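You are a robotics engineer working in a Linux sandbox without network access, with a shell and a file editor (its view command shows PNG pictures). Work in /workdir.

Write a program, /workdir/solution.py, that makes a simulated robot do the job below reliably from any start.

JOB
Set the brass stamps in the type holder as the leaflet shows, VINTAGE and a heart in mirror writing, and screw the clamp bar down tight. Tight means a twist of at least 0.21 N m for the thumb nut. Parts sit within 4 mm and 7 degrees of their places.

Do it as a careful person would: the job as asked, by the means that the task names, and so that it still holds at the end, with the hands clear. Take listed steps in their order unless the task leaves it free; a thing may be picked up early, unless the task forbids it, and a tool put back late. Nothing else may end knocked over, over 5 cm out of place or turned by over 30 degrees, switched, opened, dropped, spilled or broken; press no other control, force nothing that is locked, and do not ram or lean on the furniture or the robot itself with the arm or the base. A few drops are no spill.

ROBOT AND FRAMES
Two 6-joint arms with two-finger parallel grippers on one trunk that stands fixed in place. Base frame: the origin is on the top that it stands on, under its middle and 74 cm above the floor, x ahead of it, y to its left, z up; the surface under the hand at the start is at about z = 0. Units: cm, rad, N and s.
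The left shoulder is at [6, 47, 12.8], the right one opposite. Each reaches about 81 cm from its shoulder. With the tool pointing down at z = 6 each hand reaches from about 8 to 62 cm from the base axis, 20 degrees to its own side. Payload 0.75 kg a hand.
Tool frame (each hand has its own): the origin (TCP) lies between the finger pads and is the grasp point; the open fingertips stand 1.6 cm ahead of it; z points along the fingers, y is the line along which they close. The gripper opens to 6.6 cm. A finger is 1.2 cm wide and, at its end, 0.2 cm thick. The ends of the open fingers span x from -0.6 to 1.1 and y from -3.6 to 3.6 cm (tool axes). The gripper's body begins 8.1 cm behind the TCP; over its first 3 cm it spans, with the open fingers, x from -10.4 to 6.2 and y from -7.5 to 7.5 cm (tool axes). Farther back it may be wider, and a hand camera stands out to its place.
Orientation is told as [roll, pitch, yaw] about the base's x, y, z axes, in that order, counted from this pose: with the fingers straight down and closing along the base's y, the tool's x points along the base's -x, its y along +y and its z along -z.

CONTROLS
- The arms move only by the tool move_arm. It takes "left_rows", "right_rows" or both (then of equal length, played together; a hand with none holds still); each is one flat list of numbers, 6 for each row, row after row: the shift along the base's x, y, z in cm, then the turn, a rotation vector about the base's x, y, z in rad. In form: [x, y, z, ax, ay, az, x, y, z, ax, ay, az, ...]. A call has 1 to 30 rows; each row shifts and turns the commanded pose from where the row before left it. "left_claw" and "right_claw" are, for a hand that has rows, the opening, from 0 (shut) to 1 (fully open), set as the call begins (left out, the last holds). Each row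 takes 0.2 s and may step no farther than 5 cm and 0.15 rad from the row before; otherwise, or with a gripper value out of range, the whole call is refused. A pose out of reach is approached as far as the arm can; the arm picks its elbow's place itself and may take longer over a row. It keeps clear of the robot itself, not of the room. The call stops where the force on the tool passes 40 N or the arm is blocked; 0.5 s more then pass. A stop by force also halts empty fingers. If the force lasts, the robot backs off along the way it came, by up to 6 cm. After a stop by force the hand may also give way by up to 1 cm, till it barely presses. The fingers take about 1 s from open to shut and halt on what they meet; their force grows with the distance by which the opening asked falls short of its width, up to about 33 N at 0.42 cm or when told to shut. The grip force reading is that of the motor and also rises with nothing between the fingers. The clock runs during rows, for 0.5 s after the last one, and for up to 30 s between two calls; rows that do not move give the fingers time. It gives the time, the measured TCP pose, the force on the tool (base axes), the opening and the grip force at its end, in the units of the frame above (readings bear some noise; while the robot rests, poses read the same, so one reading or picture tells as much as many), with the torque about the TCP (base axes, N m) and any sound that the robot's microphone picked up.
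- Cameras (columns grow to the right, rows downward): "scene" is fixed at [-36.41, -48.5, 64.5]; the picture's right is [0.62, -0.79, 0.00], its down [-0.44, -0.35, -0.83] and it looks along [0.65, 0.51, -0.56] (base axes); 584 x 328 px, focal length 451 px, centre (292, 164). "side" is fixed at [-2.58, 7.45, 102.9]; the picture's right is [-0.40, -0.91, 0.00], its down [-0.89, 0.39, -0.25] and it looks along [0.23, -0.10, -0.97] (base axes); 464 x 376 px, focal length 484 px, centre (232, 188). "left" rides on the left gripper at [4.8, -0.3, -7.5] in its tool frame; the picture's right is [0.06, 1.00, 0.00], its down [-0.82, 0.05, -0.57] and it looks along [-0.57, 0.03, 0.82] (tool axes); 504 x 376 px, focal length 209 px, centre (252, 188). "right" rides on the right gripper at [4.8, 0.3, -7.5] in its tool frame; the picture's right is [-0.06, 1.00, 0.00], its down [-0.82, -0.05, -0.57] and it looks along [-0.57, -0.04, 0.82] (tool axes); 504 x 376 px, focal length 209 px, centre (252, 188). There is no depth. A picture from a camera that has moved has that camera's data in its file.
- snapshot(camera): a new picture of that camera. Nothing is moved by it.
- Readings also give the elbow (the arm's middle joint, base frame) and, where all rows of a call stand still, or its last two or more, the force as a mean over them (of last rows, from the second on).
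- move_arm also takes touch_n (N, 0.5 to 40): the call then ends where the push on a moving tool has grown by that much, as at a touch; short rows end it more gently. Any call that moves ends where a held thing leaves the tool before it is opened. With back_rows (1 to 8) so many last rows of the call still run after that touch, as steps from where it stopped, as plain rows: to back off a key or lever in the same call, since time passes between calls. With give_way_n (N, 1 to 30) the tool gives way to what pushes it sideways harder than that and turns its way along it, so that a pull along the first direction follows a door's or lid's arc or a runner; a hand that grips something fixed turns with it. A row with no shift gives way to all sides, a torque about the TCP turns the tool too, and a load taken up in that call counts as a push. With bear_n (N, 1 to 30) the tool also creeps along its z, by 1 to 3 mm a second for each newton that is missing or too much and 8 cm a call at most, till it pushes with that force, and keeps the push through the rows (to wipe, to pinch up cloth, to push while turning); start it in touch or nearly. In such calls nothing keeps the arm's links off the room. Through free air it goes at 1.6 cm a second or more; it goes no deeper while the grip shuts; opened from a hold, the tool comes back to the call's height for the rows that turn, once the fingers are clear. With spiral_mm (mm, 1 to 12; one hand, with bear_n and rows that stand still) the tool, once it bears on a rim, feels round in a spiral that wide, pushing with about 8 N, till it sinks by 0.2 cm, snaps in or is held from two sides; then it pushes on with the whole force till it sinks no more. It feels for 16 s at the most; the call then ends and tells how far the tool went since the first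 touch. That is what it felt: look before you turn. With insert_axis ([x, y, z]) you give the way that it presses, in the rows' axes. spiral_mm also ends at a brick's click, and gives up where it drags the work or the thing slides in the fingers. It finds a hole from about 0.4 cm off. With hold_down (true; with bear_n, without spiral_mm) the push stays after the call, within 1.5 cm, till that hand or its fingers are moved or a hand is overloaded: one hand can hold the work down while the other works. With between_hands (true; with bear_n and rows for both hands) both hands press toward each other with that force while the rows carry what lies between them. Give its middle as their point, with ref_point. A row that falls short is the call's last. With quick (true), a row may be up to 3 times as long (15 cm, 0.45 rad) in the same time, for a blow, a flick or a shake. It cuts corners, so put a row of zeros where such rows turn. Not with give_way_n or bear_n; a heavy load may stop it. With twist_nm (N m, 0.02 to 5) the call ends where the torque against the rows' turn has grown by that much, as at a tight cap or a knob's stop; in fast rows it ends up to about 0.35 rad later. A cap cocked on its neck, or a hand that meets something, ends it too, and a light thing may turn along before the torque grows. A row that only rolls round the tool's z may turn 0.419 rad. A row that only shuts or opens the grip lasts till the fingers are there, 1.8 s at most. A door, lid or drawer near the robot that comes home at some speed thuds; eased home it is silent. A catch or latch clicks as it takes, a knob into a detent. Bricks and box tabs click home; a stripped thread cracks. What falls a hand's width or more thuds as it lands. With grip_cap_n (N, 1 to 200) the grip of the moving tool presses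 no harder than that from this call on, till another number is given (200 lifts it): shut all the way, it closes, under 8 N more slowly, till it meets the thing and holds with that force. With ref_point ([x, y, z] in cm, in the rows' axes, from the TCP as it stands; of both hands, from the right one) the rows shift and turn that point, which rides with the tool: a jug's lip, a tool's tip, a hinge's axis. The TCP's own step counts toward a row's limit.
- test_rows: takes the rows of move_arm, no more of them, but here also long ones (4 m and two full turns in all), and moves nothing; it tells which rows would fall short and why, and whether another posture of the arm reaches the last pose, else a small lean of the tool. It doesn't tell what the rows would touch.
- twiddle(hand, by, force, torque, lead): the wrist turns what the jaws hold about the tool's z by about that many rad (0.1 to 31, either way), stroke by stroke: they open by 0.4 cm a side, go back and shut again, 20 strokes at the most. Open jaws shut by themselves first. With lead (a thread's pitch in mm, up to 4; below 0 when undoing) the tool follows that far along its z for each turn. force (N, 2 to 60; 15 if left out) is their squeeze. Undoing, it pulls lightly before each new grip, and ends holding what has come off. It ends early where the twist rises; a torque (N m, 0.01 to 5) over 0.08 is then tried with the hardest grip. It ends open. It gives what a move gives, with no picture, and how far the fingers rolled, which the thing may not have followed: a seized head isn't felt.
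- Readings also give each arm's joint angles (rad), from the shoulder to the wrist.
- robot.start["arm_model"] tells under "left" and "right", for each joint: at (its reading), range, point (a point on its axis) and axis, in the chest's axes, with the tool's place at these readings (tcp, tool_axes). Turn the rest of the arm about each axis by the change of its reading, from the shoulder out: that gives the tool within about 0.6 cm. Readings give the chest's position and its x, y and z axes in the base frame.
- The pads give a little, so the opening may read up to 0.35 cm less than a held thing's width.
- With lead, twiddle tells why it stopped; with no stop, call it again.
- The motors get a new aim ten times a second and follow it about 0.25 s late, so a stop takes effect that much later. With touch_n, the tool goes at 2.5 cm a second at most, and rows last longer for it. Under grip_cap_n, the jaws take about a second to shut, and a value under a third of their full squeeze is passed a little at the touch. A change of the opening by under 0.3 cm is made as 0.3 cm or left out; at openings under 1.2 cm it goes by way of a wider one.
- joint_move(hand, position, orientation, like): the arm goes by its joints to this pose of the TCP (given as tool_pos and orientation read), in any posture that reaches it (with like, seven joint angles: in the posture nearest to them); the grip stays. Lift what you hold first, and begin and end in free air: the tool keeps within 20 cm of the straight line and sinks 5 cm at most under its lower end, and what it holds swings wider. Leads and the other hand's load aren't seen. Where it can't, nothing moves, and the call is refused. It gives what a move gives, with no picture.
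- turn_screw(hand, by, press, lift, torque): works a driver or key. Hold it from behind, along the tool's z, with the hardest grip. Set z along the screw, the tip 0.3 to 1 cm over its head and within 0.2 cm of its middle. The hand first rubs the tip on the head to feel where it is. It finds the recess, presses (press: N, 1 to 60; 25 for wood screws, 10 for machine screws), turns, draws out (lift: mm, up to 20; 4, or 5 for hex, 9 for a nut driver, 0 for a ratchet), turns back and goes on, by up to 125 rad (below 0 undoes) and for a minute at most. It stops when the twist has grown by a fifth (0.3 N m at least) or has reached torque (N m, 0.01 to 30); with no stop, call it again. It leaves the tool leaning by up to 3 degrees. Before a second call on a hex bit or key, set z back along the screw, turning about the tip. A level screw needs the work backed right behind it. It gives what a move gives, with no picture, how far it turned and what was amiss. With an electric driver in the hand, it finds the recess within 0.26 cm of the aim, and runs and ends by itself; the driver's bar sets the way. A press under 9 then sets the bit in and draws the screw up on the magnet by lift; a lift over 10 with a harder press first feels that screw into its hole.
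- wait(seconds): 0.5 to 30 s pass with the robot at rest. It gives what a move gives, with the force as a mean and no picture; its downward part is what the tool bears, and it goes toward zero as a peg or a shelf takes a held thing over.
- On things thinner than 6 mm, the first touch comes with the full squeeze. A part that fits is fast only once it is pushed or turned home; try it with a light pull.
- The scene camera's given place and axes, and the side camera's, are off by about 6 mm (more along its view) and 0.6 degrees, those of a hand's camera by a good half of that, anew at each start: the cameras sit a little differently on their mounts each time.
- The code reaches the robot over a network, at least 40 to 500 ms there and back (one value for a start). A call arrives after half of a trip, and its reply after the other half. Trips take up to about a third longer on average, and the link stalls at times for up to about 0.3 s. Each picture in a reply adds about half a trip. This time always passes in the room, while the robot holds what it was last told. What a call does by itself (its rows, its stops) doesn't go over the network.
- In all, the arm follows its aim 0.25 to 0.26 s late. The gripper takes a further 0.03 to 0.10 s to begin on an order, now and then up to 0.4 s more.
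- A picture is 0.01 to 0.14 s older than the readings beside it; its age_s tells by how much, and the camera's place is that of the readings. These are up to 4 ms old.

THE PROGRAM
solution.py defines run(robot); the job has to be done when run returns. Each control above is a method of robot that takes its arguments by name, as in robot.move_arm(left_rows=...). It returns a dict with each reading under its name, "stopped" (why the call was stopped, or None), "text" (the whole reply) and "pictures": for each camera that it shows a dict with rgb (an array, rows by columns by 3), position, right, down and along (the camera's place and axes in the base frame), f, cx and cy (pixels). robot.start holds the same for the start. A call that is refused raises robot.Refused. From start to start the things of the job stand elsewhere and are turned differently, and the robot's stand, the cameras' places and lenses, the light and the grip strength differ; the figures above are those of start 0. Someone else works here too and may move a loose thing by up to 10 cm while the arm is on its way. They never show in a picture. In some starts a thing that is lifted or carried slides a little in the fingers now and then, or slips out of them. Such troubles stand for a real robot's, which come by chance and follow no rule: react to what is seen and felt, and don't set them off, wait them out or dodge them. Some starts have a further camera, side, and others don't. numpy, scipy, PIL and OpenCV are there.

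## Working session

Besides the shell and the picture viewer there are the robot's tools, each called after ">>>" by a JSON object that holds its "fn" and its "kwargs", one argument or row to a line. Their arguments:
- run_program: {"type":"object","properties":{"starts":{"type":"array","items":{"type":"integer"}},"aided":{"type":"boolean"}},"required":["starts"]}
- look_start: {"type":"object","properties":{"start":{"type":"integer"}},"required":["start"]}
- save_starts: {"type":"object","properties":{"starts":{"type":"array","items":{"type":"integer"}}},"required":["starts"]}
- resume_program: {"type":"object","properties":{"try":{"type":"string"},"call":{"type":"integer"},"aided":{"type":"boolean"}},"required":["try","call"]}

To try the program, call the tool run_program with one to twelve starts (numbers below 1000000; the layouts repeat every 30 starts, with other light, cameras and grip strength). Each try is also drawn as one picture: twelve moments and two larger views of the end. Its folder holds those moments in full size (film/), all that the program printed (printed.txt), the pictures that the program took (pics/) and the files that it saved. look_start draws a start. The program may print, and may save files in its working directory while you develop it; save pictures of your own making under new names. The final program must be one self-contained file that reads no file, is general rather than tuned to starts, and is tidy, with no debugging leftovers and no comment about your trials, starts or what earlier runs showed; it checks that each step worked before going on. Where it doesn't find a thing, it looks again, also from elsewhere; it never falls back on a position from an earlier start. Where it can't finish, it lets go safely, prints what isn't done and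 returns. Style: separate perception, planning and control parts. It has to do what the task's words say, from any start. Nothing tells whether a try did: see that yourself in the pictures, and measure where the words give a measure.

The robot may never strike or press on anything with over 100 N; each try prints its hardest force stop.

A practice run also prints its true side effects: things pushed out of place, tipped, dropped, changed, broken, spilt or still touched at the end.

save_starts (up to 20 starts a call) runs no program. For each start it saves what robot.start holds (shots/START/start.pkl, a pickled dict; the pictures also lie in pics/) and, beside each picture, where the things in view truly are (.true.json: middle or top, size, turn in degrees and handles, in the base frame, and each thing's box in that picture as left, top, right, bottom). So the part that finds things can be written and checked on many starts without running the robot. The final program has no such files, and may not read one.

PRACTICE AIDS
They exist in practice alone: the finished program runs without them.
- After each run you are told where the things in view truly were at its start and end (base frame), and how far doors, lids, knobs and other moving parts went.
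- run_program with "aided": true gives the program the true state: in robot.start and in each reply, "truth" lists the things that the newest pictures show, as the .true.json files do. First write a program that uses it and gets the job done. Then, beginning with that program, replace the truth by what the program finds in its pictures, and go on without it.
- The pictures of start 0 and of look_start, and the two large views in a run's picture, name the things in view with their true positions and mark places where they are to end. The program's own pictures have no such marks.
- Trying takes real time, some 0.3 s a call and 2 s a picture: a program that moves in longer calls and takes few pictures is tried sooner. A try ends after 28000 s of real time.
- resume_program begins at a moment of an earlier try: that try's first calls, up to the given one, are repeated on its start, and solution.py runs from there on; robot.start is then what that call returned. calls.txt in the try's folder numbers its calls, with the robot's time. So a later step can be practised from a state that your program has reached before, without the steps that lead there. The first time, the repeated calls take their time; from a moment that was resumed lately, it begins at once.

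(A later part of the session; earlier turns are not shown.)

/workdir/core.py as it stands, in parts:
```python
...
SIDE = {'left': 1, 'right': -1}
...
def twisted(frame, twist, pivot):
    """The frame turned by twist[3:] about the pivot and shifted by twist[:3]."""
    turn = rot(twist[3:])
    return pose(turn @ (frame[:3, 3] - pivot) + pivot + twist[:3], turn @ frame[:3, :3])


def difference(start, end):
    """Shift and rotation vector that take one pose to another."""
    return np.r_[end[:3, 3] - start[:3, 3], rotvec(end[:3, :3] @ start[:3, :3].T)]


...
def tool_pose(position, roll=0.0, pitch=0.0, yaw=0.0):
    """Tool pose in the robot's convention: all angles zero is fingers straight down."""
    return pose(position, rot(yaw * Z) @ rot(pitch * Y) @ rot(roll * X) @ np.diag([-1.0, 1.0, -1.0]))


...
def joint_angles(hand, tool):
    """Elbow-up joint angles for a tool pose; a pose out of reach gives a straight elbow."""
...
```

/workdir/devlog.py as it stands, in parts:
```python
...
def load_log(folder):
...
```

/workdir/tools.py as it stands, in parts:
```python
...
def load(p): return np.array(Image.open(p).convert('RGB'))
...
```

```bash
cd /workdir && cat src/x_explore.py devlog.py tools.py tmp/r1.py tmp/p0.py
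```

```text
SURVEY = [(16, 32, 18, 0, 0), (26, 34, 18, 0, 0), (28, 32, 18, -0.35, 0), (30, 32, 18, -0.65, 0),
          (30, 10, 18, -0.65, 0), (28, 12, 18, -0.35, 0), (25, 8, 18, 0, 0), (16, 11, 18, 0, 0),
          (24, 6, 15, 0, -1.5), (26, 20, 15, -0.3, -1.5), (24, 24, 15, 0, 1.5), (26, 8, 15, -0.2, 1.5)]
def explore(robot):
    arms={h:Arm(robot,h) for h in SIDE}
    def go(h,T,tol=None,tag=None,opening=None):
        a=arms[h]; q=joint_angles(h,T); robot.note=('go',tag,h,q,a.q.copy(),a.side.copy()); a.follow(joint_path(h,a.q,q),opening)
        if tol:
            for k in range(4):
                if a.error(q)<tol: break
                robot.note=('settle',tag,h,q,a.q.copy(),a.side.copy()); a.follow([q])
    def snap(h,tag):
        a=arms[h]; robot.note=(tag,h,a.q.copy(),a.width); robot.snapshot(camera=h)
    for h,s in SIDE.items():
        go(h,tool_pose((26,46*s,20)))
    truth={t['name']:t for t in robot.start['truth']}
    for h,s in SIDE.items():
        a=arms[h]
        go(h,tool_pose((32,46*s,10),0,0.35))
        for w in (6.6,3.6,1.5):
            a.grip(w); snap(h,'finger')
        go(h,tool_pose((26,25*s,18)),opening=6.6)
        robot.note=None; a.measure_bands(); print(h,a.band.round(4))
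        for x,y,z,pitch,yaw in SURVEY:
            go(h,tool_pose((x,y*s,z),0,pitch,yaw*s)); snap(h,'survey')
        go(h,tool_pose((26,20*s,18)))
        go(h,tool_pose((26,46*s,20)))
    rng=np.random.default_rng(0); leaf=truth.get('leaflet')
    foot=truth['type board']['centre'][0]+14
    for h,s in SIDE.items():
        a=arms[h]
        for name,t in truth.items():
            if name in('leaflet','type board') or t['centre'][1]*s<0: continue
            c=np.array(t['centre']); odd=t['tilt']>5 or 'stamp' not in name
            if name=='type holder': c=c+rot(np.radians(t['yaw'])*Z)@[-5.6,0,0]
            n=0; a0=rng.uniform(0,6.28)
            for k in range(24):
                yaw=a0+[0,3.14,1.57,4.71][k%4]+0.4*(k//4)
                T=tool_pose(c*[1,1,0]+[0,0,c[2]+6.5],0,0,yaw)
                T=shifted(T,-1.5*T[:3,0]); T[0,3]=min(T[0,3],foot-6.5)
                q=joint_angles(h,T)
                if abs(q[5])>2.9 or q[2]<0.5 or np.hypot(*apply(T,(-10,0,0))[:2])<8: continue
                go(h,T,0.06 if n==0 else None,name); snap(h,name); n+=1
                if n>=(4 if odd else 1): break
        go(h,shifted(forward(h,a.q),8*Z)); go(h,tool_pose((26,46*s,20)))
def run(robot):
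    import sys; sys.path.insert(0,'/workdir')
    from devlog import Logged
    robot=Logged(robot)
    try: explore(robot)
    finally: robot.dump()
"""dev only: logging wrapper + replay"""
import pickle, time, numpy as np
class Logged:
    def __init__(s,robot):
        s.r=robot; s.start=robot.start; s.Refused=robot.Refused; s.log=[]; s.note=None
    def __getattr__(s,name):
        f=getattr(s.r,name)
        def call(**kw):
            r=f(**kw); e=dict(r)
            if e.get('pictures'): e['pictures']={k:{a:b for a,b in v.items() if a!='rgb'} for k,v in e['pictures'].items()}
            s.log.append((name,kw,e,s.note)); return r
        return call
    def dump(s,extra=None): pickle.dump((s.start,s.log,extra),open('log.pkl','wb'))
def load_log(folder):
    from PIL import Image
    start,log,extra=pickle.load(open(folder+'/log.pkl','rb'))
    import glob,os
    files=sorted((f for f in glob.glob(folder+'/pics/*.png') if not os.path.basename(f).startswith('000')),key=lambda f:int(os.path.basename(f).split('_')[0]))
    it=iter(files)
    for i,(name,kw,e,note) in enumerate(log):
        for k,v in (e.get('pictures') or {}).items():
            f=next(it); assert f.endswith(k+'.png'); v['rgb']=np.array(Image.open(f).convert('RGB')); v['file']=f
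    return start,log,extra
class End(BaseException): pass
class Replay:
    Refused=RuntimeError
    def __init__(s,folder,stop=None):
        s.start,s.log,s.extra=load_log(folder); s.i=0; s.stop=stop
    def __getattr__(s,name):
        def call(**kw):
            if s.i>=len(s.log) or (s.stop and s.i>=s.stop): raise End('end')
            n,k,e,_=s.log[s.i]
            if n!=name: raise End(f'diverged at {s.i+1}: log {n}, asked {name}')
            s.i+=1; return e
        return call
import numpy as np, cv2, pickle, json
from PIL import Image
def up(im, s=2, interp=cv2.INTER_CUBIC):
    return cv2.resize(im,None,fx=s,fy=s,interpolation=interp)
def save(p, im): Image.fromarray(np.clip(im,0,255).astype(np.uint8)).save(p)
def load(p): return np.array(Image.open(p).convert('RGB'))
def grid(ims, n):
    h=max(i.shape[0] for i in ims); w=max(i.shape[1] for i in ims)
    rows=(len(ims)+n-1)//n
    out=np.zeros((rows*h,n*w,3),np.uint8)
    for k,i in enumerate(ims):
        if i.ndim==2: i=np.dstack([i]*3)
        out[k//n*h:k//n*h+i.shape[0],k%n*w:k%n*w+i.shape[1]]=i
    return out
import sys; sys.path.insert(0,'/workdir')
from core import *; import pickle,time
from devlog import *; from tools import *
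np.set_printoptions(precision=2,suppress=True,linewidth=220)
STARTS=(0,1,2,4,5,8,9,11,12,15,20,23)
def setup(s,verbose=False):
    S,L,_=load_log(f'runs/005_start{s}'); V={}
    for name,kw,e,note in L:
        if name=='snapshot':
            tag,h,q,w=note; V.setdefault(tag,[]).append(View(e['pictures'][h],h,q,w))
    truth={t['name']:t for t in S['truth']}
    reg=Registration(); t0=time.time()
    for h in SIDE: reg.mounts[h]=find_mount(h,[v for v in V['finger'] if v.hand==h])
    for vs in V.values():
        for v in vs: v.mask_fingers(reg.mounts[v.hand]); reg.place(v)
    t1=time.time()
    sv=V['survey']; places,col=top_view(sv,MAT_LEVEL+0.5)
    b=find_board(places,col); reg.x[18:21]=b
    inside=(np.abs(apply(inverse(reg.frame('board')),places)[...,:2])<MAT_HALF-2).all(2)
    for h in SIDE:
        c=top_view([v for v in sv if v.hand==h],MAT_LEVEL)[1][inside]; c=c[~np.isnan(c[:,0])]; gain=(70/np.median(c,0)).astype(np.float32)
        for vs in V.values():
            for v in vs:
                if v.hand==h: v.rgb*=gain
    places,col=top_view(sv,MAT_LEVEL+PLATE_TOP); hh=find_holder(places,col); reg.x[21:24]=hh; t2=time.time()
    reg.absorb(sv,(24,24,16,16,10,10,6,6,4,3,2,2)); t3=time.time()
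    if verbose:
        tb,th=truth['type board'],truth['type holder']; f=lambda e,t:np.r_[e[:2]-t['centre'][:2],(np.degrees(e[2])-t['yaw']+180)%360-180]
        print(s,'coarse',f(b,tb),f(hh,th),'fine',f(reg.x[18:21],tb),f(reg.x[21:24],th),'time',np.diff([t0,t1,t2,t3]))
        print('   L',reg.x[:9]*1e3,'R',reg.x[9:18]*1e3)
        sup=np.array([[*v.support['board'],*v.support['holder']] for v in sv]); print('   support',sup.sum(0),'worst',np.min((sup[:,0]+sup[:,2])/(sup[:,1]+sup[:,3])).round(2),'err sd',np.std([v.error for v in sv],0)*[10,10,10,1e3,1e3,1e3])
    return S,truth,reg,V
if __name__=='__main__':
    ims=[]
    for s in STARTS:
        S,truth,reg,V=setup(s,True)
        ims.append(np.nan_to_num(top_view(V['survey'],MAT_LEVEL+1,0.2)[1])[::-1,::-1])
    save('tmp/a.png',grid([np.clip(i,0,255).astype(np.uint8) for i in ims],3))
import sys; sys.path.insert(0,'/workdir/tmp')
from r1 import *
def full(s):
    S,truth,reg,V=setup(s)
    close=[v for k,x in V.items() if k not in('finger','survey') for v in x]
    reg.absorb(close,(8,5,3,2,2)); reg.absorb(V['survey'],(3,2,2))
    off=reg.x[21:23]-truth['type holder']['centre'][:2]
    for t in truth.values(): t['c']=np.array(t['centre'])+[*off,0]
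    return S,truth,reg,V
def crop(v,c,r=40,s=3):
    p=v.project(np.array(c,float)); M=np.array([[s,0,r*s-s*p[0]],[0,s,r*s-s*p[1]]]); return np.clip(cv2.warpAffine(v.rgb*1.3,M,(2*r*s,2*r*s),flags=cv2.INTER_CUBIC),0,255).astype(np.uint8)
if __name__=='__main__':
    A=[];B=[];C=[]
    for s in STARTS:
        S,truth,reg,V=full(s)
        for n,t in truth.items():
            if 'stamp' in n and t['tilt']>5: A+=[crop(v,t['c'],36) for v in V[n]]+[np.zeros((9,9,3),np.uint8)]*(4-len(V[n]))
            if n=='thumb nut': B+=[crop(v,t['c'],36) for v in V[n]][:4]
        C+=[crop(v,apply(reg.frame('holder'),(-5.6,0,2)),36) for v in V['type holder'][:2]]
    save('tmp/a.png',grid(A,8)); save('tmp/b.png',grid(B,8)); save('tmp/c.png',grid(C,8))
```

View /workdir/start0/pics/000_scene.png

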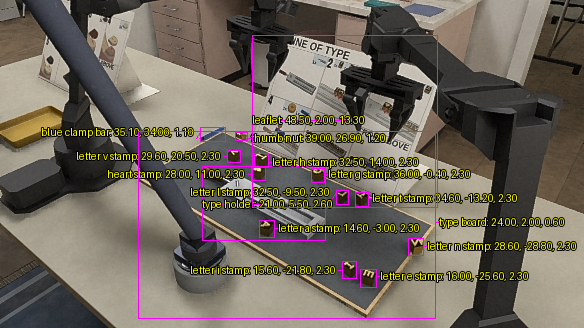

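View /workdir/tmp/b.png

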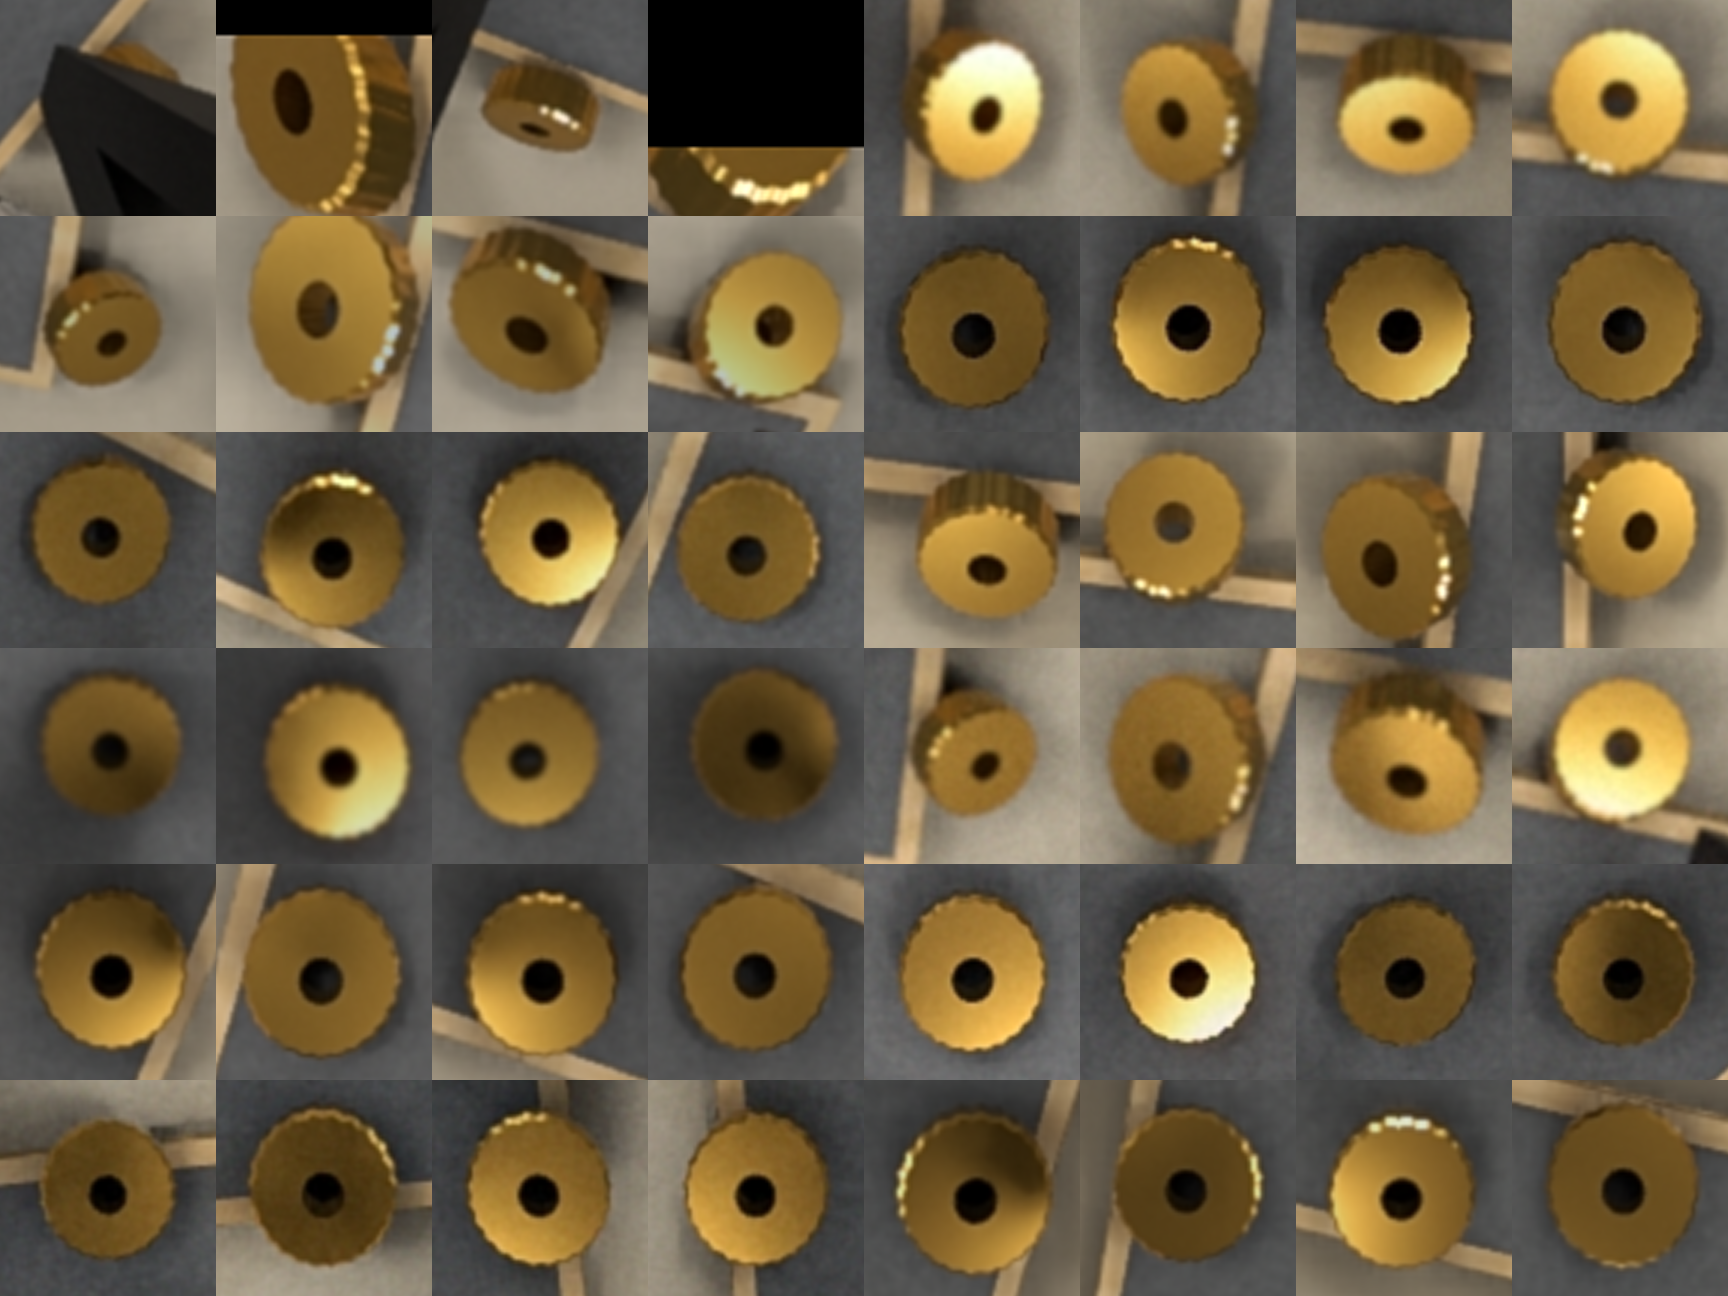

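```bash
cd /workdir && ls runs/005_start0 runs/005_start0/film; python -c "
import pickle,json
from devlog import *
S,L,_=load_log('runs/005_start11')
for t in S['truth']: print(t)
print(L[5][2].keys()); print(L[5][2]['text'])
"
```

```text
runs/005_start0:
calls.txt
film
film.png
log.pkl
pics
printed.txt
solution.py

runs/005_start0/film:
00_0s.png
01_18s.png
02_42s.png
03_66s.png
04_84s.png
05_107s.png
06_129s.png
07_174s.png
08_206s.png
09_257s.png
10_325s.png
11_363s.png
{'name': 'type holder', 'centre': [26.0, 10.5, 2.6], 'size': [32.8, 6.4, 3.0], 'yaw': -90.0, 'tilt': 0, 'foot_top_z': [1.1, 4.2]}
{'name': 'letter v stamp', 'centre': [33.3, -3.1, 2.3], 'size': [2.0, 2.2, 2.3], 'yaw': -158.0, 'tilt': 0, 'foot_top_z': [1.1, 3.4]}
{'name': 'letter i stamp', 'centre': [25.3, -21.2, 2.3], 'size': [1.2, 2.2, 2.3], 'yaw': -168.0, 'tilt': 0, 'foot_top_z': [1.1, 3.4]}
{'name': 'letter n stamp', 'centre': [15.7, -4.7, 2.3], 'size': [1.8, 2.2, 2.3], 'yaw': -97.0, 'tilt': 0, 'foot_top_z': [1.1, 3.4]}
{'name': 'letter t stamp', 'centre': [40.5, -0.5, 2.3], 'size': [1.7, 2.2, 2.3], 'yaw': 4.0, 'tilt': 0, 'foot_top_z': [1.1, 3.4]}
{'name': 'letter a stamp', 'centre': [45.0, -20.7, 1.1], 'size': [2.2, 2.2, 2.3], 'yaw': 69.0, 'tilt': 90, 'foot_top_z': [0.0, 2.2]}
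{'name': 'letter g stamp', 'centre': [40.0, -12.1, 2.3], 'size': [2.3, 2.2, 2.3], 'yaw': 135.0, 'tilt': 0, 'foot_top_z': [1.1, 3.4]}
{'name': 'letter e stamp', 'centre': [20.1, -19.0, 2.3], 'size': [1.6, 2.2, 2.3], 'yaw': -114.0, 'tilt': 0, 'foot_top_z': [1.1, 3.4]}
{'name': 'heart stamp', 'centre': [33.7, 6.6, 2.3], 'size': [2.5, 2.2, 2.3], 'yaw': -41.0, 'tilt': 0, 'foot_top_z': [1.1, 3.4]}
{'name': 'blue clamp bar', 'centre': [26.8, 33.4, 1.6], 'size': [7.1, 2.2, 1.0], 'yaw': 161.0, 'tilt': 0, 'foot_top_z': [1.1, 2.1]}
{'name': 'thumb nut', 'centre': [38.8, 39.1, 1.2], 'size': [3.0, 3.0, 1.2], 'yaw': 29.0, 'tilt': 27, 'foot_top_z': [-0.3, 2.7]}
{'name': 'letter l stamp', 'centre': [37.5, -4.5, 2.3], 'size': [1.4, 2.2, 2.3], 'yaw': -94.0, 'tilt': 0, 'foot_top_z': [1.1, 3.4]}
{'name': 'letter h stamp', 'centre': [37.5, 19.0, 2.3], 'size': [2.6, 2.2, 2.3], 'yaw': -90.0, 'tilt': 0, 'foot_top_z': [1.1, 3.4]}
{'name': 'leaflet', 'centre': [53.5, 7.0, 13.3], 'size': [42.0, 19.3, 26.5], 'yaw': -90.0, 'tilt': 0, 'foot_top_z': [0.0, 26.5]}
{'name': 'type board', 'centre': [29.0, 7.0, 0.6], 'size': [62.0, 28.0, 1.1], 'yaw': -90.0, 'tilt': 0, 'foot_top_z': [0.0, 1.1]}
dict_keys(['stopped', 'text', 'clock', 'left_tool_pos', 'left_orientation', 'left_wrist_force', 'left_mean force', 'left_torque', 'left_width', 'left_grasp_force', 'left_joint angles', 'left_elbow', 'right_tool_pos', 'right_orientation', 'right_wrist_force', 'right_mean force', 'right_torque', 'right_width', 'right_grasp_force', 'right_joint angles', 'right_elbow', "left joints allow a turn about the tool's z of", 'chest position', 'chest axes', 'truth', 'pictures'])
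clock: 11.8
left_tool_pos: [32.27, 46.3, 9.74]
left_orientation: [0.007, 0.349, 0.001]
left_wrist_force: [-3.5, -0.1, -0.3]
left_mean force: [-3.15, -0.03, -0.39]
left_torque: [-0.04, -0.05, 0.04]
left_width: 3.61
left_grasp_force: 0.1
left_joint angles: [0.024, 0.024, 0.0, 2.039, 0.002, 1.429, 0.024]
left_elbow: [12.7, 46.79, 42.69]
right_tool_pos: [25.63, -46.02, 20.71]
right_orientation: [0.03, -0.002, -0.003]
right_wrist_force: [3.6, 1.2, 1.3]
right_mean force: [2.29, 0.68, 1.4]
right_torque: [-0.02, 0.03, -0.05]
right_width: 6.6
right_grasp_force: 0.1
right_joint angles: [0.023, -0.541, 0.0, 2.143, 0.03, 1.539, 0.023]
right_elbow: [-4.39, -47.2, 41.61]
left joints allow a turn about the tool's z of: [2.967, -2.967]
chest position: [0.02, 0.0, 12.79]
chest axes: [[1.0, 0.0, 0.0], [0.0, 1.0, 0.0], [0.0, 0.0, 1.0]]
```

```bash
cd /workdir && cat src/x_ctl.py tmp/m5.py tmp/m6.py tmp/m7.py; cat > tmp/m8.py <<'E'
import sys; sys.path.insert(0,'/workdir')
from core import *; from devlog import *
np.set_printoptions(precision=1,suppress=True,linewidth=220)
S,L,_=pickle.load(open('runs/005_start11/log.pkl','rb'))
h='left'; C=tool_pose(S[h+'_tool_pos'],*S[h+'_orientation']); n=0
for name,kw,e,note in L:
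    if name!='move_arm' or h+'_rows' not in kw: continue
    R=np.array(kw[h+'_rows']).reshape(-1,6)
    for r in R: C=twisted(C,r,C[:3,3])
    T=tool_pose(e[h+'_tool_pos'],*e[h+'_orientation'])
    n+=1
    if n<50: print(len(R),'%5.1f'%np.linalg.norm(R[:,:3].sum(0)),'cmd-read mm/mrad',difference(T,C)*[10,10,10,1e3,1e3,1e3],'joint',(joint_angles(h,C)-joint_angles(h,T))*1e3, 'reach' in e['text'])
E
python tmp/m8.py
```

```text
def explore(robot):
    arms={h:Arm(robot,h) for h in SIDE}
    def go(h,T):
        a=arms[h]; q=joint_angles(h,T); a.follow(joint_path(h,a.q,q))
    go('left',tool_pose((26,46,20))); h='right'; a=arms[h]
    go(h,tool_pose((24,-4,10),0,0,1.4))
    rng=np.random.default_rng(0)
    for still in (0,2,6):
        for k in range(10):
            # same-direction steps only: no dead band involved
            sg=np.array([1,-1,1,1,-1,1])*(1 if still!=2 else -1)
            dq=sg*(rng.uniform(0.002,0.012,6) if k else 0.04)
            c=a.q+a.side*a.band; a.side=sg
            d=difference(forward(h,c),forward(h,c+dq))
            robot.note=('step',still,dq,a.q.copy()); a.send([d/2,d/2]+[np.zeros(6)]*still)
            if k%3==2:
                for j in range(2):
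                    robot.note=('zero',still,0*dq,a.q.copy()); a.send([np.zeros(6)]*(1+4*j))
def run(robot):
    import sys; sys.path.insert(0,'/workdir')
    from devlog import Logged
    robot=Logged(robot)
    try: explore(robot)
    finally: robot.dump()
import sys; sys.path.insert(0,'/workdir')
from core import *; import pickle
np.set_printoptions(precision=1,suppress=True,linewidth=220,formatter={'float':lambda x:f'{x:6.1f}'})
S,L,_=pickle.load(open(sys.argv[1]+'/log.pkl','rb')); h='right'; D=[];G=[];R2=[]
for name,kw,e,note in L:
    if not note or note[0]!='step' or abs(note[2][0])>0.03: continue
    T=tool_pose(e[h+'_tool_pos'],*e[h+'_orientation']); rows=np.reshape(kw['right_rows'],(-1,6))
    got=difference(forward(h,note[3]),T); sc=np.array([10,10,10,1e3,1e3,1e3])
    print(note[1],rows.sum(0)*sc,got*sc,(got-rows.sum(0))*sc)
    D.append(rows.sum(0)*sc);G.append(got*sc);R2.append(np.c_[rows[:,:3].round(1),rows[:,3:].round(2)].sum(0)*sc)
D,G,R2=map(np.array,(D,G,R2)); E=G-D
print('sd',E.std(0),'with rounding',(G-R2).std(0)); print('lag1 corr',[np.corrcoef(E[1:,i],E[:-1,i])[0,1].round(2) for i in range(6)])
print('corr with cmd change',[np.corrcoef(E[1:,i],D[1:,i]-D[:-1,i])[0,1].round(2) for i in range(6)])
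import sys; sys.path.insert(0,'/workdir')
from core import *; import pickle
np.set_printoptions(precision=1,suppress=True,linewidth=220,formatter={'float':lambda x:f'{x:6.1f}'})
S,L,_=pickle.load(open(sys.argv[1]+'/log.pkl','rb')); h='right'; E=[];F=[];W=[];sc=np.array([10,10,10,1e3,1e3,1e3]); ql=None
for name,kw,e,note in L:
    qr=np.array(e[h+'_joint angles'])[[0,1,3,4,5,6]]
    if note and note[0]=='step' and abs(note[2][0])<0.03:
        T=tool_pose(e[h+'_tool_pos'],*e[h+'_orientation']); rows=np.reshape(kw['right_rows'],(-1,6))
        E.append((difference(forward(h,ql),forward(h,qr))-rows.sum(0))*sc); F.append((qr-ql-note[2])*1e3); W.append((joint_angles(h,T)-qr)*1e3)
        print(F[-1],W[-1],difference(forward(h,qr),T)*sc)
    ql=qr
print(np.std(E,0),np.std(F,0),np.std(W,0))
import sys; sys.path.insert(0,'/workdir')
from core import *; import pickle
np.set_printoptions(precision=2,suppress=True,linewidth=220)
def campose(p):
    U,_,V=np.linalg.svd(np.array([p['right'],p['down'],p['along']]).T); return pose(p['position'],U@V)
for s in (0,4,20):
    S,L,_=pickle.load(open(f'runs/005_start{s}/log.pkl','rb'))
    M={h:inverse(tool_pose(S[h+'_tool_pos'],*S[h+'_orientation']))@campose(S['pictures'][h]) for h in SIDE}; D={h:[] for h in SIDE}
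    for name,kw,e,note in L:
        if name=='snapshot':
            h=kw['camera']; T=campose(e['pictures'][h])@inverse(M[h]); D[h].append(difference(np.eye(4),inverse(forward(h,note[2]))@T)*[10,10,10,1e3,1e3,1e3])
    for h in D: print(np.std(D[h],0),np.mean(D[h],0))
print(np.array(D['left'])[:22])
11  26.8 cmd-read mm/mrad [-1.8  0.3 -5.1  9.2  6.4  0.4] joint [ -7.9  -0.7  17.4   8.9 -10.1  -8.6] False
7  12.6 cmd-read mm/mrad [ 4.3  0.3 -3.8 16.   3.8 -5.1] joint [ -8.6  21.9 -12.   13.9  -5.6 -10.8] False
2   0.0 cmd-read mm/mrad [ 4.4  0.5 -3.2 16.   1.8 -4.1] joint [ -7.8  19.9 -12.2  13.9  -5.4 -11. ] False
2   0.0 cmd-read mm/mrad [ 4.   0.5 -2.9 16.  -1.2 -4.2] joint [ -7.9  16.2  -9.5  14.   -7.4 -11.1] False
2   0.0 cmd-read mm/mrad [ 3.9 -0.5 -3.  12.3 -1.2 -3.8] joint [ -8.7  16.1  -9.   10.   -7.9 -10.3] False
10  24.3 cmd-read mm/mrad [ 1.9 -2.6 -0.6  2.4  1.1  0.7] joint [ -1.5  12.5 -10.8   0.8   0.9  -2.4] False
3   4.3 cmd-read mm/mrad [ 0.6  1.7 -6.7 18.8 16.1 -1.6] joint [ 4.1 20.   4.4  2.3  0.1  5.2] False
3   3.2 cmd-read mm/mrad [  1.   -3.7   3.5 -15.3  -3.2   5.6] joint [ -0.4  -0.1 -12.3  -8.4  -0.9  -4.3] False
3   2.8 cmd-read mm/mrad [ 1.2  1.1 -5.6 14.  15.5  2.8] joint [ 6.4 18.8  1.  -1.   0.8  4. ] False
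6  11.6 cmd-read mm/mrad [-2.2 -0.5 -5.2  3.4 14.3  1.9] joint [ -0.7   6.9  13.2 -10.   -9.3  -1.6] False
6  10.5 cmd-read mm/mrad [ 4.3 -2.2 -1.6  2.7  3.5 -1. ] joint [  1.8  20.6 -11.3   0.4  -4.9   2.8] False
6   2.4 cmd-read mm/mrad [-0.3 -0.5 -2.6  6.  -2.7  1.7] joint [ -8.7   4.2   6.6  10.2  -5.1 -14.5] False
5   1.9 cmd-read mm/mrad [ 0.2 -0.4 -2.5  1.9  0.4 11. ] joint [ -5.4   9.3   2.2   9.5   1.5 -22.8] False
10  22.4 cmd-read mm/mrad [ -0.3  -5.6   1.1 -15.6   9.2  14.7] joint [ -0.8  14.  -26.8 -13.7   7.6  -9.1] False
6   3.2 cmd-read mm/mrad [  2.   -0.9   9.  -25.2   3.1   8.2] joint [  9.5 -11.4 -16.2 -14.1   4.3   5.3] False
6   4.9 cmd-read mm/mrad [ 1.6 -2.7  0.6 -3.8 12.9  3.1] joint [  6.6  12.5 -20.2 -13.3  10.1   4.4] False
6  10.0 cmd-read mm/mrad [ -2.1   0.6   2.1 -12.   10.3  -0.3] joint [  2.  -10.4   6.2 -13.2  -4.6   4.1] False
16  10.5 cmd-read mm/mrad [  2.3  -3.    0.7  -5.2 -23.2   0.8] joint [ -6.5   2.4  -6.4  19.  -10.5  -9.9] False
7  14.4 cmd-read mm/mrad [  0.3   0.1   0.1  -3.5 -25.3   9.2] joint [-11.7 -12.6  13.5  21.5 -25.3 -23.4] False
28   4.0 cmd-read mm/mrad [ -0.1  -3.7  -2.  -30.5   1.5   2.5] joint [  5.6  -3.9  10.5 -20.8 -29.5   9.1] False
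7  16.1 cmd-read mm/mrad [ -1.5  -3.6  -0.2 -32.3  -0.6   3.4] joint [ -0.6 -11.9  15.5 -13.5 -32.8  -5.3] False
16  12.9 cmd-read mm/mrad [-1.7  1.4 -0.6 -5.9  5.6 -1.8] joint [ 3.3 -7.4 10.7 -8.  -4.4  6.5] False
11  26.1 cmd-read mm/mrad [-2.7  2.2 -4.8 13.8  0.8  1.3] joint [ -3.4  -8.1  21.4  13.7 -11.8  -5.3] False
24  33.3 cmd-read mm/mrad [ -0.8  -5.8  -0.9 -17.2 -35.1  -6.4] joint [-21.1  -4.8   9.8  23.2 -38.  -24.7] False
3   1.3 cmd-read mm/mrad [ -0.2  -5.7   6.8 -32.8 -46.6   5.2] joint [-21.1 -25.2  10.4  27.6 -36.6 -38.2] False
3   0.7 cmd-read mm/mrad [ -1.6  -0.8   2.3 -14.6 -38.9   4.2] joint [-19.3 -22.4  22.5  30.1 -31.8 -36.5] False
3   0.6 cmd-read mm/mrad [  2.6  -3.1  -1.3 -11.  -34.8   5.3] joint [-11.3  -2.3   8.4  27.7 -32.8 -28.7] False
3   0.7 cmd-read mm/mrad [  0.6  -0.1  -4.5  -4.7 -26.5  -2.3] joint [ -9.8  -2.8  20.7  22.9 -35.2 -17.5] False
28   3.3 cmd-read mm/mrad [  2.   -1.2   1.  -21.9  13.2  12.6] joint [ 15.4  -1.4  -2.1 -25.2  -6.7  13.3] False
16   2.9 cmd-read mm/mrad [-0.8 -4.7  0.   2.9 -5.9 -9.2] joint [-11.8   9.9 -14.3   7.    3.5  -5.5] False
28   3.7 cmd-read mm/mrad [ -1.7  -0.8   1.7 -45.9 -18.3  -7.6] joint [ -0.3 -32.6  35.7  -9.8 -51.7  11.6] False
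30   8.3 cmd-read mm/mrad [ 2.  -1.8 -0.2  4.4  0.5 13.3] joint [  0.7  11.1 -16.5   1.3   9.3 -13. ] False
18   4.6 cmd-read mm/mrad [  1.8  -2.2   0.5 -37.3  -3.4  15.5] joint [  8.3 -12.8  20.1 -20.3 -39.5  -0.5] False
3   0.9 cmd-read mm/mrad [ -2.   -1.6   8.8 -46.7 -11.6   0.9] joint [  1.9 -38.2  32.8 -18.5 -39.4   6.5] False
3   0.9 cmd-read mm/mrad [ -0.1  -4.5  12.2 -55.6 -17.6  -8.8] joint [  2.  -36.3  18.4 -19.1 -37.4  16.1] False
3   1.6 cmd-read mm/mrad [ -2.9  -0.5  -2.1 -27.7   4.   -6.5] joint [  2.5 -15.6  33.2 -20.3 -37.7  15.1] False
3   0.6 cmd-read mm/mrad [ -0.3  -3.9   1.  -40.2  -0.6  -4.7] joint [  4.4 -13.1  18.7 -24.1 -38.7  16. ] False
18  26.6 cmd-read mm/mrad [ 0.8  1.7 -3.  -3.2  3.7 -3.4] joint [10.5  6.1  5.5 -4.8 -9.6 16.6] False
3   0.8 cmd-read mm/mrad [-0.1  0.3 -3.2 -0.1  2.9  1.9] joint [  1.9   7.2   5.3  -1.8 -10.1   0.8] False
3   0.6 cmd-read mm/mrad [-0.6 -0.9 -6.1 -0.3 17.4  3.9] joint [  2.7  21.7   1.9 -10.7  -8.8   4.5] False
3   1.4 cmd-read mm/mrad [  4.2  -1.1   1.1 -10.7  -9.2   5.5] joint [ 7.9  2.9 -7.  -5.4 -9.2  5.2] False
3   1.0 cmd-read mm/mrad [-0.   0.3 -3.5  3.9  4.3 -7. ] joint [-0.1 10.   3.4  1.4 -7.8  6.2] False
27   3.1 cmd-read mm/mrad [ -0.5  -2.2  -4.9 -16.9 -37.4 -12.3] joint [-15.3 -14.4  32.2   9.1 -58.1  -7.5] False
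30   1.8 cmd-read mm/mrad [  2.3  -1.2  -6.2 -15.5   6.6  12.4] joint [ 14.8  19.5   5.6 -19.1 -27.2  12.6] False
10   0.5 cmd-read mm/mrad [ -0.3  -0.5  -6.2 -30.4  -9.1   9.1] joint [ 16.2  -2.9  27.2 -26.6 -46.6  21.9] False
28   3.5 cmd-read mm/mrad [  1.5  -3.3  -4.4   9.5 -24.4 -11.8] joint [-23.2   9.4   7.2  25.3 -30.2 -25.2] False
16  11.9 cmd-read mm/mrad [ 4.5 -0.  -3.2  4.8 -0.6 12.8] joint [  0.7  19.2 -11.2   5.5  -7.1 -15.1] False
3   0.9 cmd-read mm/mrad [  5.   -1.2   1.5   1.8 -17.   -0.7] joint [-3.5  3.3 -9.7  6.9 -9.6 -6.2] False
3   1.4 cmd-read mm/mrad [-1.6 -2.2 -7.2 11.5 13.3 -5.8] joint [-12.9  19.6   4.    9.   -7.9 -11.8] False
```

```bash
cd /workdir && cat > tmp/m8.py <<'E'
import sys; sys.path.insert(0,'/workdir')
from core import *; from devlog import *
np.set_printoptions(precision=1,suppress=True,linewidth=220,formatter={'float':lambda x:f'{x:6.1f}'})
for s in (11,0,4,20):
  S,L,_=pickle.load(open(f'runs/005_start{s}/log.pkl','rb'))
  for h in SIDE:
    print(s,h,S[h+'_tool_pos'],S[h+'_orientation'])
    C=tool_pose(S[h+'_tool_pos']); n=0; A=[];B=[]
    for name,kw,e,note in L:
        if name!='move_arm' or h+'_rows' not in kw: continue
        R=np.array(kw[h+'_rows']).reshape(-1,6)
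        for r in R: C=twisted(C,r,C[:3,3])
        T=tool_pose(e[h+'_tool_pos'],*e[h+'_orientation'])
        n+=1; A.append(difference(T,C)*[10,10,10,1e3,1e3,1e3]); B.append((joint_angles(h,C)-joint_angles(h,T))*1e3)
        if n<50 and s==11 and h=='left': print('%2d'%len(R),'%5.1f'%np.linalg.norm(R[:,:3].sum(0)),A[-1],'joint',B[-1], 'reach' in e['text'])
    print('   mean',np.mean(A,0),np.mean(B,0),'\n   sd  ',np.std(A,0),np.std(B,0))
E
python tmp/m8.py
```

```text
11 left [35.87, 21.3, 22.34] [0.014, 0.016, -0.003]
11  26.8 [  -1.8    0.3   -5.1   -4.8   -9.6    3.7] joint [   5.8  -12.4   25.2   -4.5  -22.5    2.7] False
 7  12.6 [   4.3    0.3   -3.8    3.9  -12.3    2.3] joint [  -0.5   10.9   -2.3    3.0  -20.8   -4.5] False
 2   0.0 [   4.4    0.5   -3.2    3.9  -14.3    3.3] joint [   0.3    8.9   -2.6    3.0  -20.5   -4.7] False
 2   0.0 [   4.0    0.5   -2.9    3.9  -17.3    3.3] joint [   0.2    5.2    0.1    3.0  -22.5   -4.8] False
 2   0.0 [   3.9   -0.5   -3.0    0.1  -17.3    3.7] joint [  -0.6    5.1    0.7   -0.9  -23.0   -4.1] False
10  24.3 [   1.9   -2.6   -0.6  -11.6  -14.9    3.6] joint [  -3.4   -1.3    3.3    3.6  -20.5   -7.8] False
 3   4.3 [   0.6    1.7   -6.7    4.8   -0.1    0.2] joint [   3.1    5.9   17.4    3.9  -20.0    0.9] False
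 3   3.2 [   1.0   -3.7    3.5  -29.3  -19.2    8.2] joint [  -2.0  -14.0    1.4   -6.0  -21.9   -9.4] False
 3   2.8 [   1.2    1.1   -5.6   -0.1   -0.6    4.7] joint [   5.4    4.8   14.1    0.6  -19.4   -0.3] False
 6  11.6 [  -2.2   -0.5   -5.2  -10.6   -1.8    5.1] joint [  -7.0   -8.4   22.3   -4.3  -23.8  -11.7] False
 6  10.5 [   4.3   -2.2   -1.6  -11.3  -12.5    2.2] joint [   4.3    6.2    0.5   -2.7  -23.3    2.7] False
 6   2.4 [  -0.3   -0.5   -2.6   -8.2  -18.7   -0.2] joint [  -9.3   -9.7   20.4   13.8  -25.9  -19.7] False
 5   1.9 [   0.2   -0.4   -2.5  -11.2  -15.5    4.9] joint [  -6.8   -3.0   17.1   23.0  -18.8  -36.2] False
10  22.4 [  -0.3   -5.6    1.1  -28.6   -6.9    8.6] joint [  -4.9    4.9   -7.7    5.4  -12.8  -28.6] False
 6   3.2 [   2.0   -0.9    9.0  -39.3  -13.0    6.5] joint [   5.1  -22.9    2.6   -1.3  -19.5   -8.1] False
 6   4.9 [   1.6   -2.7    0.6  -17.6   -3.2    6.3] joint [   2.8   -1.3   -0.1   -4.9  -15.8   -3.2] False
 6  10.0 [  -2.1    0.6    2.1  -25.9   -5.8    3.0] joint [  -4.4  -21.9   20.6   -1.2  -25.2   -7.2] False
16  10.5 [   2.3   -3.0    0.7  -22.0  -10.3    4.5] joint [   1.7   -4.6    4.5    0.2  -24.3   -2.1] False
 7  14.4 [   0.3    0.1    0.1  -20.5  -12.3    7.6] joint [   2.8  -13.8   18.0   -8.2  -27.6    3.7] False
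28   4.0 [  -0.1   -3.7   -2.0  -15.5  -13.7    4.9] joint [  -8.4   -2.3    8.8    0.8  -27.1  -13.7] False
 7  16.1 [  -1.5   -3.6   -0.2  -17.3  -16.1    3.9] joint [  -9.0   -6.3    8.7    5.1  -23.3  -16.1] False
16  12.9 [  -1.7    1.4   -0.6  -19.7  -10.4    1.8] joint [   0.7  -20.9   25.8   -3.8  -26.9    0.2] False
11  26.1 [  -2.7    2.2   -4.8   -0.3  -15.1    4.5] joint [  10.2  -19.8   29.1    0.2  -24.3    6.0] False
24  33.3 [  -0.8   -5.8   -0.9  -20.1  -14.0   -3.2] joint [ -10.6    0.2    3.0    1.5  -27.7   -7.8] False
 3   1.3 [  -0.2   -5.7    6.8  -35.8  -25.5    7.9] joint [ -10.4  -20.7    3.8    4.8  -27.0  -20.3] False
 3   0.7 [  -1.6   -0.8    2.3  -17.6  -17.8    7.0] joint [  -8.5  -17.8   16.0    7.5  -22.3  -18.6] False
 3   0.6 [   2.6   -3.1   -1.3  -14.1  -13.8    8.3] joint [  -0.7    2.3    1.9    5.3  -23.3  -11.3] False
 3   0.7 [   0.6   -0.1   -4.5   -7.7   -5.4    0.7] joint [   0.9    2.0   14.0    0.8  -25.3   -0.1] False
28   3.3 [   2.0   -1.2    1.0  -19.0   -8.0   15.0] joint [   5.2   -7.4    5.8   -5.2  -18.5   -7.7] False
16   2.9 [  -0.8   -4.7    0.0  -18.0   -8.9   -5.5] joint [  -7.1   -1.7    2.0   -3.1  -20.3    0.0] False
28   3.7 [  -1.7   -0.8    1.7  -24.8  -15.7   -4.7] joint [  -5.4  -21.0   20.6    0.1  -29.0   -0.7] False
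30   8.3 [   2.0   -1.8   -0.2  -14.2   -9.8   16.5] joint [   1.7   -2.5    4.1   -0.7  -18.8  -14.7] False
18   4.6 [   1.8   -2.2    0.5  -19.7  -15.3   18.5] joint [  -0.1   -7.9   11.6    0.8  -28.9  -18.3] False
 3   0.9 [  -2.0   -1.6    8.8  -29.0  -23.4    4.3] joint [  -6.5  -33.1   24.2    2.7  -28.3  -11.5] False
 3   0.9 [  -0.1   -4.5   12.2  -38.1  -29.5   -5.2] joint [  -6.5  -31.4   10.0    2.4  -26.8   -1.9] False
 3   1.6 [  -2.9   -0.5   -2.1  -10.2   -8.0   -3.2] joint [  -5.9  -10.7   25.0    0.8  -27.2   -2.9] False
 3   0.6 [  -0.3   -3.9    1.0  -22.7  -12.5   -1.3] joint [  -4.0   -8.2   10.4   -2.9  -28.0   -2.0] False
18  26.6 [   0.8    1.7   -3.0  -12.4  -15.4    0.2] joint [   9.4   -7.9   19.2   -3.7  -30.6   11.9] False
 3   0.8 [  -0.1    0.3   -3.2   -9.7  -16.1    4.9] joint [   0.8   -6.6   19.3   -0.0  -31.4   -4.3] False
 3   0.6 [  -0.6   -0.9   -6.1   -9.7   -1.7    7.1] joint [   1.4    7.9   15.9   -8.8  -30.2   -0.9] False
 3   1.4 [   4.2   -1.1    1.1  -20.0  -28.3    8.8] joint [   6.6  -10.7    7.1   -3.5  -30.9   -0.2] False
 3   1.0 [  -0.0    0.3   -3.5   -5.8  -14.6   -4.0] joint [  -1.0   -3.8   17.4    2.9  -29.1    1.3] False
27   3.1 [  -0.5   -2.2   -4.9   -7.4  -18.3   -9.2] joint [ -12.4   -0.1   19.0    5.1  -38.1   -5.6] False
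30   1.8 [   2.3   -1.2   -6.2  -15.6  -14.7   15.4] joint [   5.9    6.9   17.1   -7.2  -44.7   -5.3] False
10   0.5 [  -0.3   -0.5   -6.2  -11.4  -18.6   12.2] joint [  -1.7   -2.5   26.4   -1.3  -45.9  -12.6] False
28   3.5 [   1.5   -3.3   -4.4   -9.5  -14.9   -8.1] joint [  -7.6    7.0    9.4    1.3  -34.0   -0.4] False
16  11.9 [   4.5   -0.0   -3.2   -7.4  -18.0   15.6] joint [   5.2    7.3    3.5   -2.7  -30.0   -9.5] False
 3   0.9 [   5.0   -1.2    1.5  -10.5  -34.4    2.3] joint [   1.4   -8.5    4.9   -2.2  -32.3    0.2] False
 3   1.4 [  -1.6   -2.2   -7.2   -0.8   -4.0   -2.6] joint [  -8.1    7.8   18.5    0.1  -30.4   -5.5] False
   mean [   0.3   -1.5   -0.7  -13.8  -15.2    3.7] [  -2.2   -7.5   12.7    0.3  -26.5   -6.7] 
   sd   [   2.2    2.1    4.2   10.6    7.6    6.7] [   5.7   11.5    9.7    5.0    6.2    8.4]
11 right [34.47, -6.85, 22.13] [-0.019, 0.016, 0.009]
   mean [   1.0    2.8   -2.0   18.7  -14.3   -7.8] [   2.8   -4.4   14.9   -0.6  -34.7   11.8] 
   sd   [   2.0    2.2    5.8   12.4    6.6    6.5] [   5.0   13.2   10.9    4.9    5.7    9.7]
0 left [32.56, 13.7, 25.74] [0.017, 0.014, -0.007]
   mean [   2.6   -2.9   -2.0  -16.8  -15.4    4.5] [  -1.1    0.6    7.1    0.8  -31.4   -6.7] 
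   sd   [   2.1    2.2    3.8   11.4    6.7    7.0] [   5.4   11.3    9.6    5.4    5.8   10.0]
0 right [31.65, -15.41, 22.27] [-0.015, 0.014, 0.005]
   mean [   2.0    0.5   -0.1   18.5  -13.5   -5.5] [  -3.3   -8.3   13.2   -0.6  -28.5    3.0] 
   sd   [   2.9    2.5    5.7   12.9    6.9    6.8] [   8.6   14.4   10.8    4.3    5.2    9.0]
4 left [34.18, 8.52, 22.25] [0.017, 0.016, -0.007]
   mean [   1.9   -3.5   -1.9  -16.0  -15.7    6.3] [  -4.0    0.4    6.9    1.7  -30.6  -11.7] 
   sd   [   2.4    2.8    4.7   11.6    6.9    6.2] [   6.3   11.4   12.1    4.8    6.6    8.9]
4 right [31.99, -14.7, 22.38] [-0.018, 0.016, 0.007]
   mean [   2.7    1.5   -1.6   16.6  -17.1   -7.0] [  -1.5   -3.6   12.5   -2.6  -33.3    6.9] 
   sd   [   2.6    2.3    5.7   12.0    9.4    6.8] [   6.9   14.8   11.0    5.7    7.1    9.8]
20 left [28.7, 0.57, 22.08] [0.021, 0.012, -0.009]
   mean [   2.8   -4.2   -2.8  -15.0  -16.3    8.6] [  -4.0    3.8    3.8    1.8  -30.7  -14.5] 
   sd   [   2.3    2.6    4.4   11.3    6.9    6.2] [   5.8   10.8   16.9    5.8    8.9    9.1]
20 right [38.67, -36.53, 28.53] [-0.009, 0.021, 0.0]
   mean [   1.7    0.2    0.9   16.7  -18.1   -0.2] [  -2.2  -12.4   15.7   -0.6  -29.0   -1.2] 
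   sd   [   2.5    2.4    4.5   10.6    9.3    6.7] [   6.7   13.6   13.5    4.7    7.0    9.9]
```

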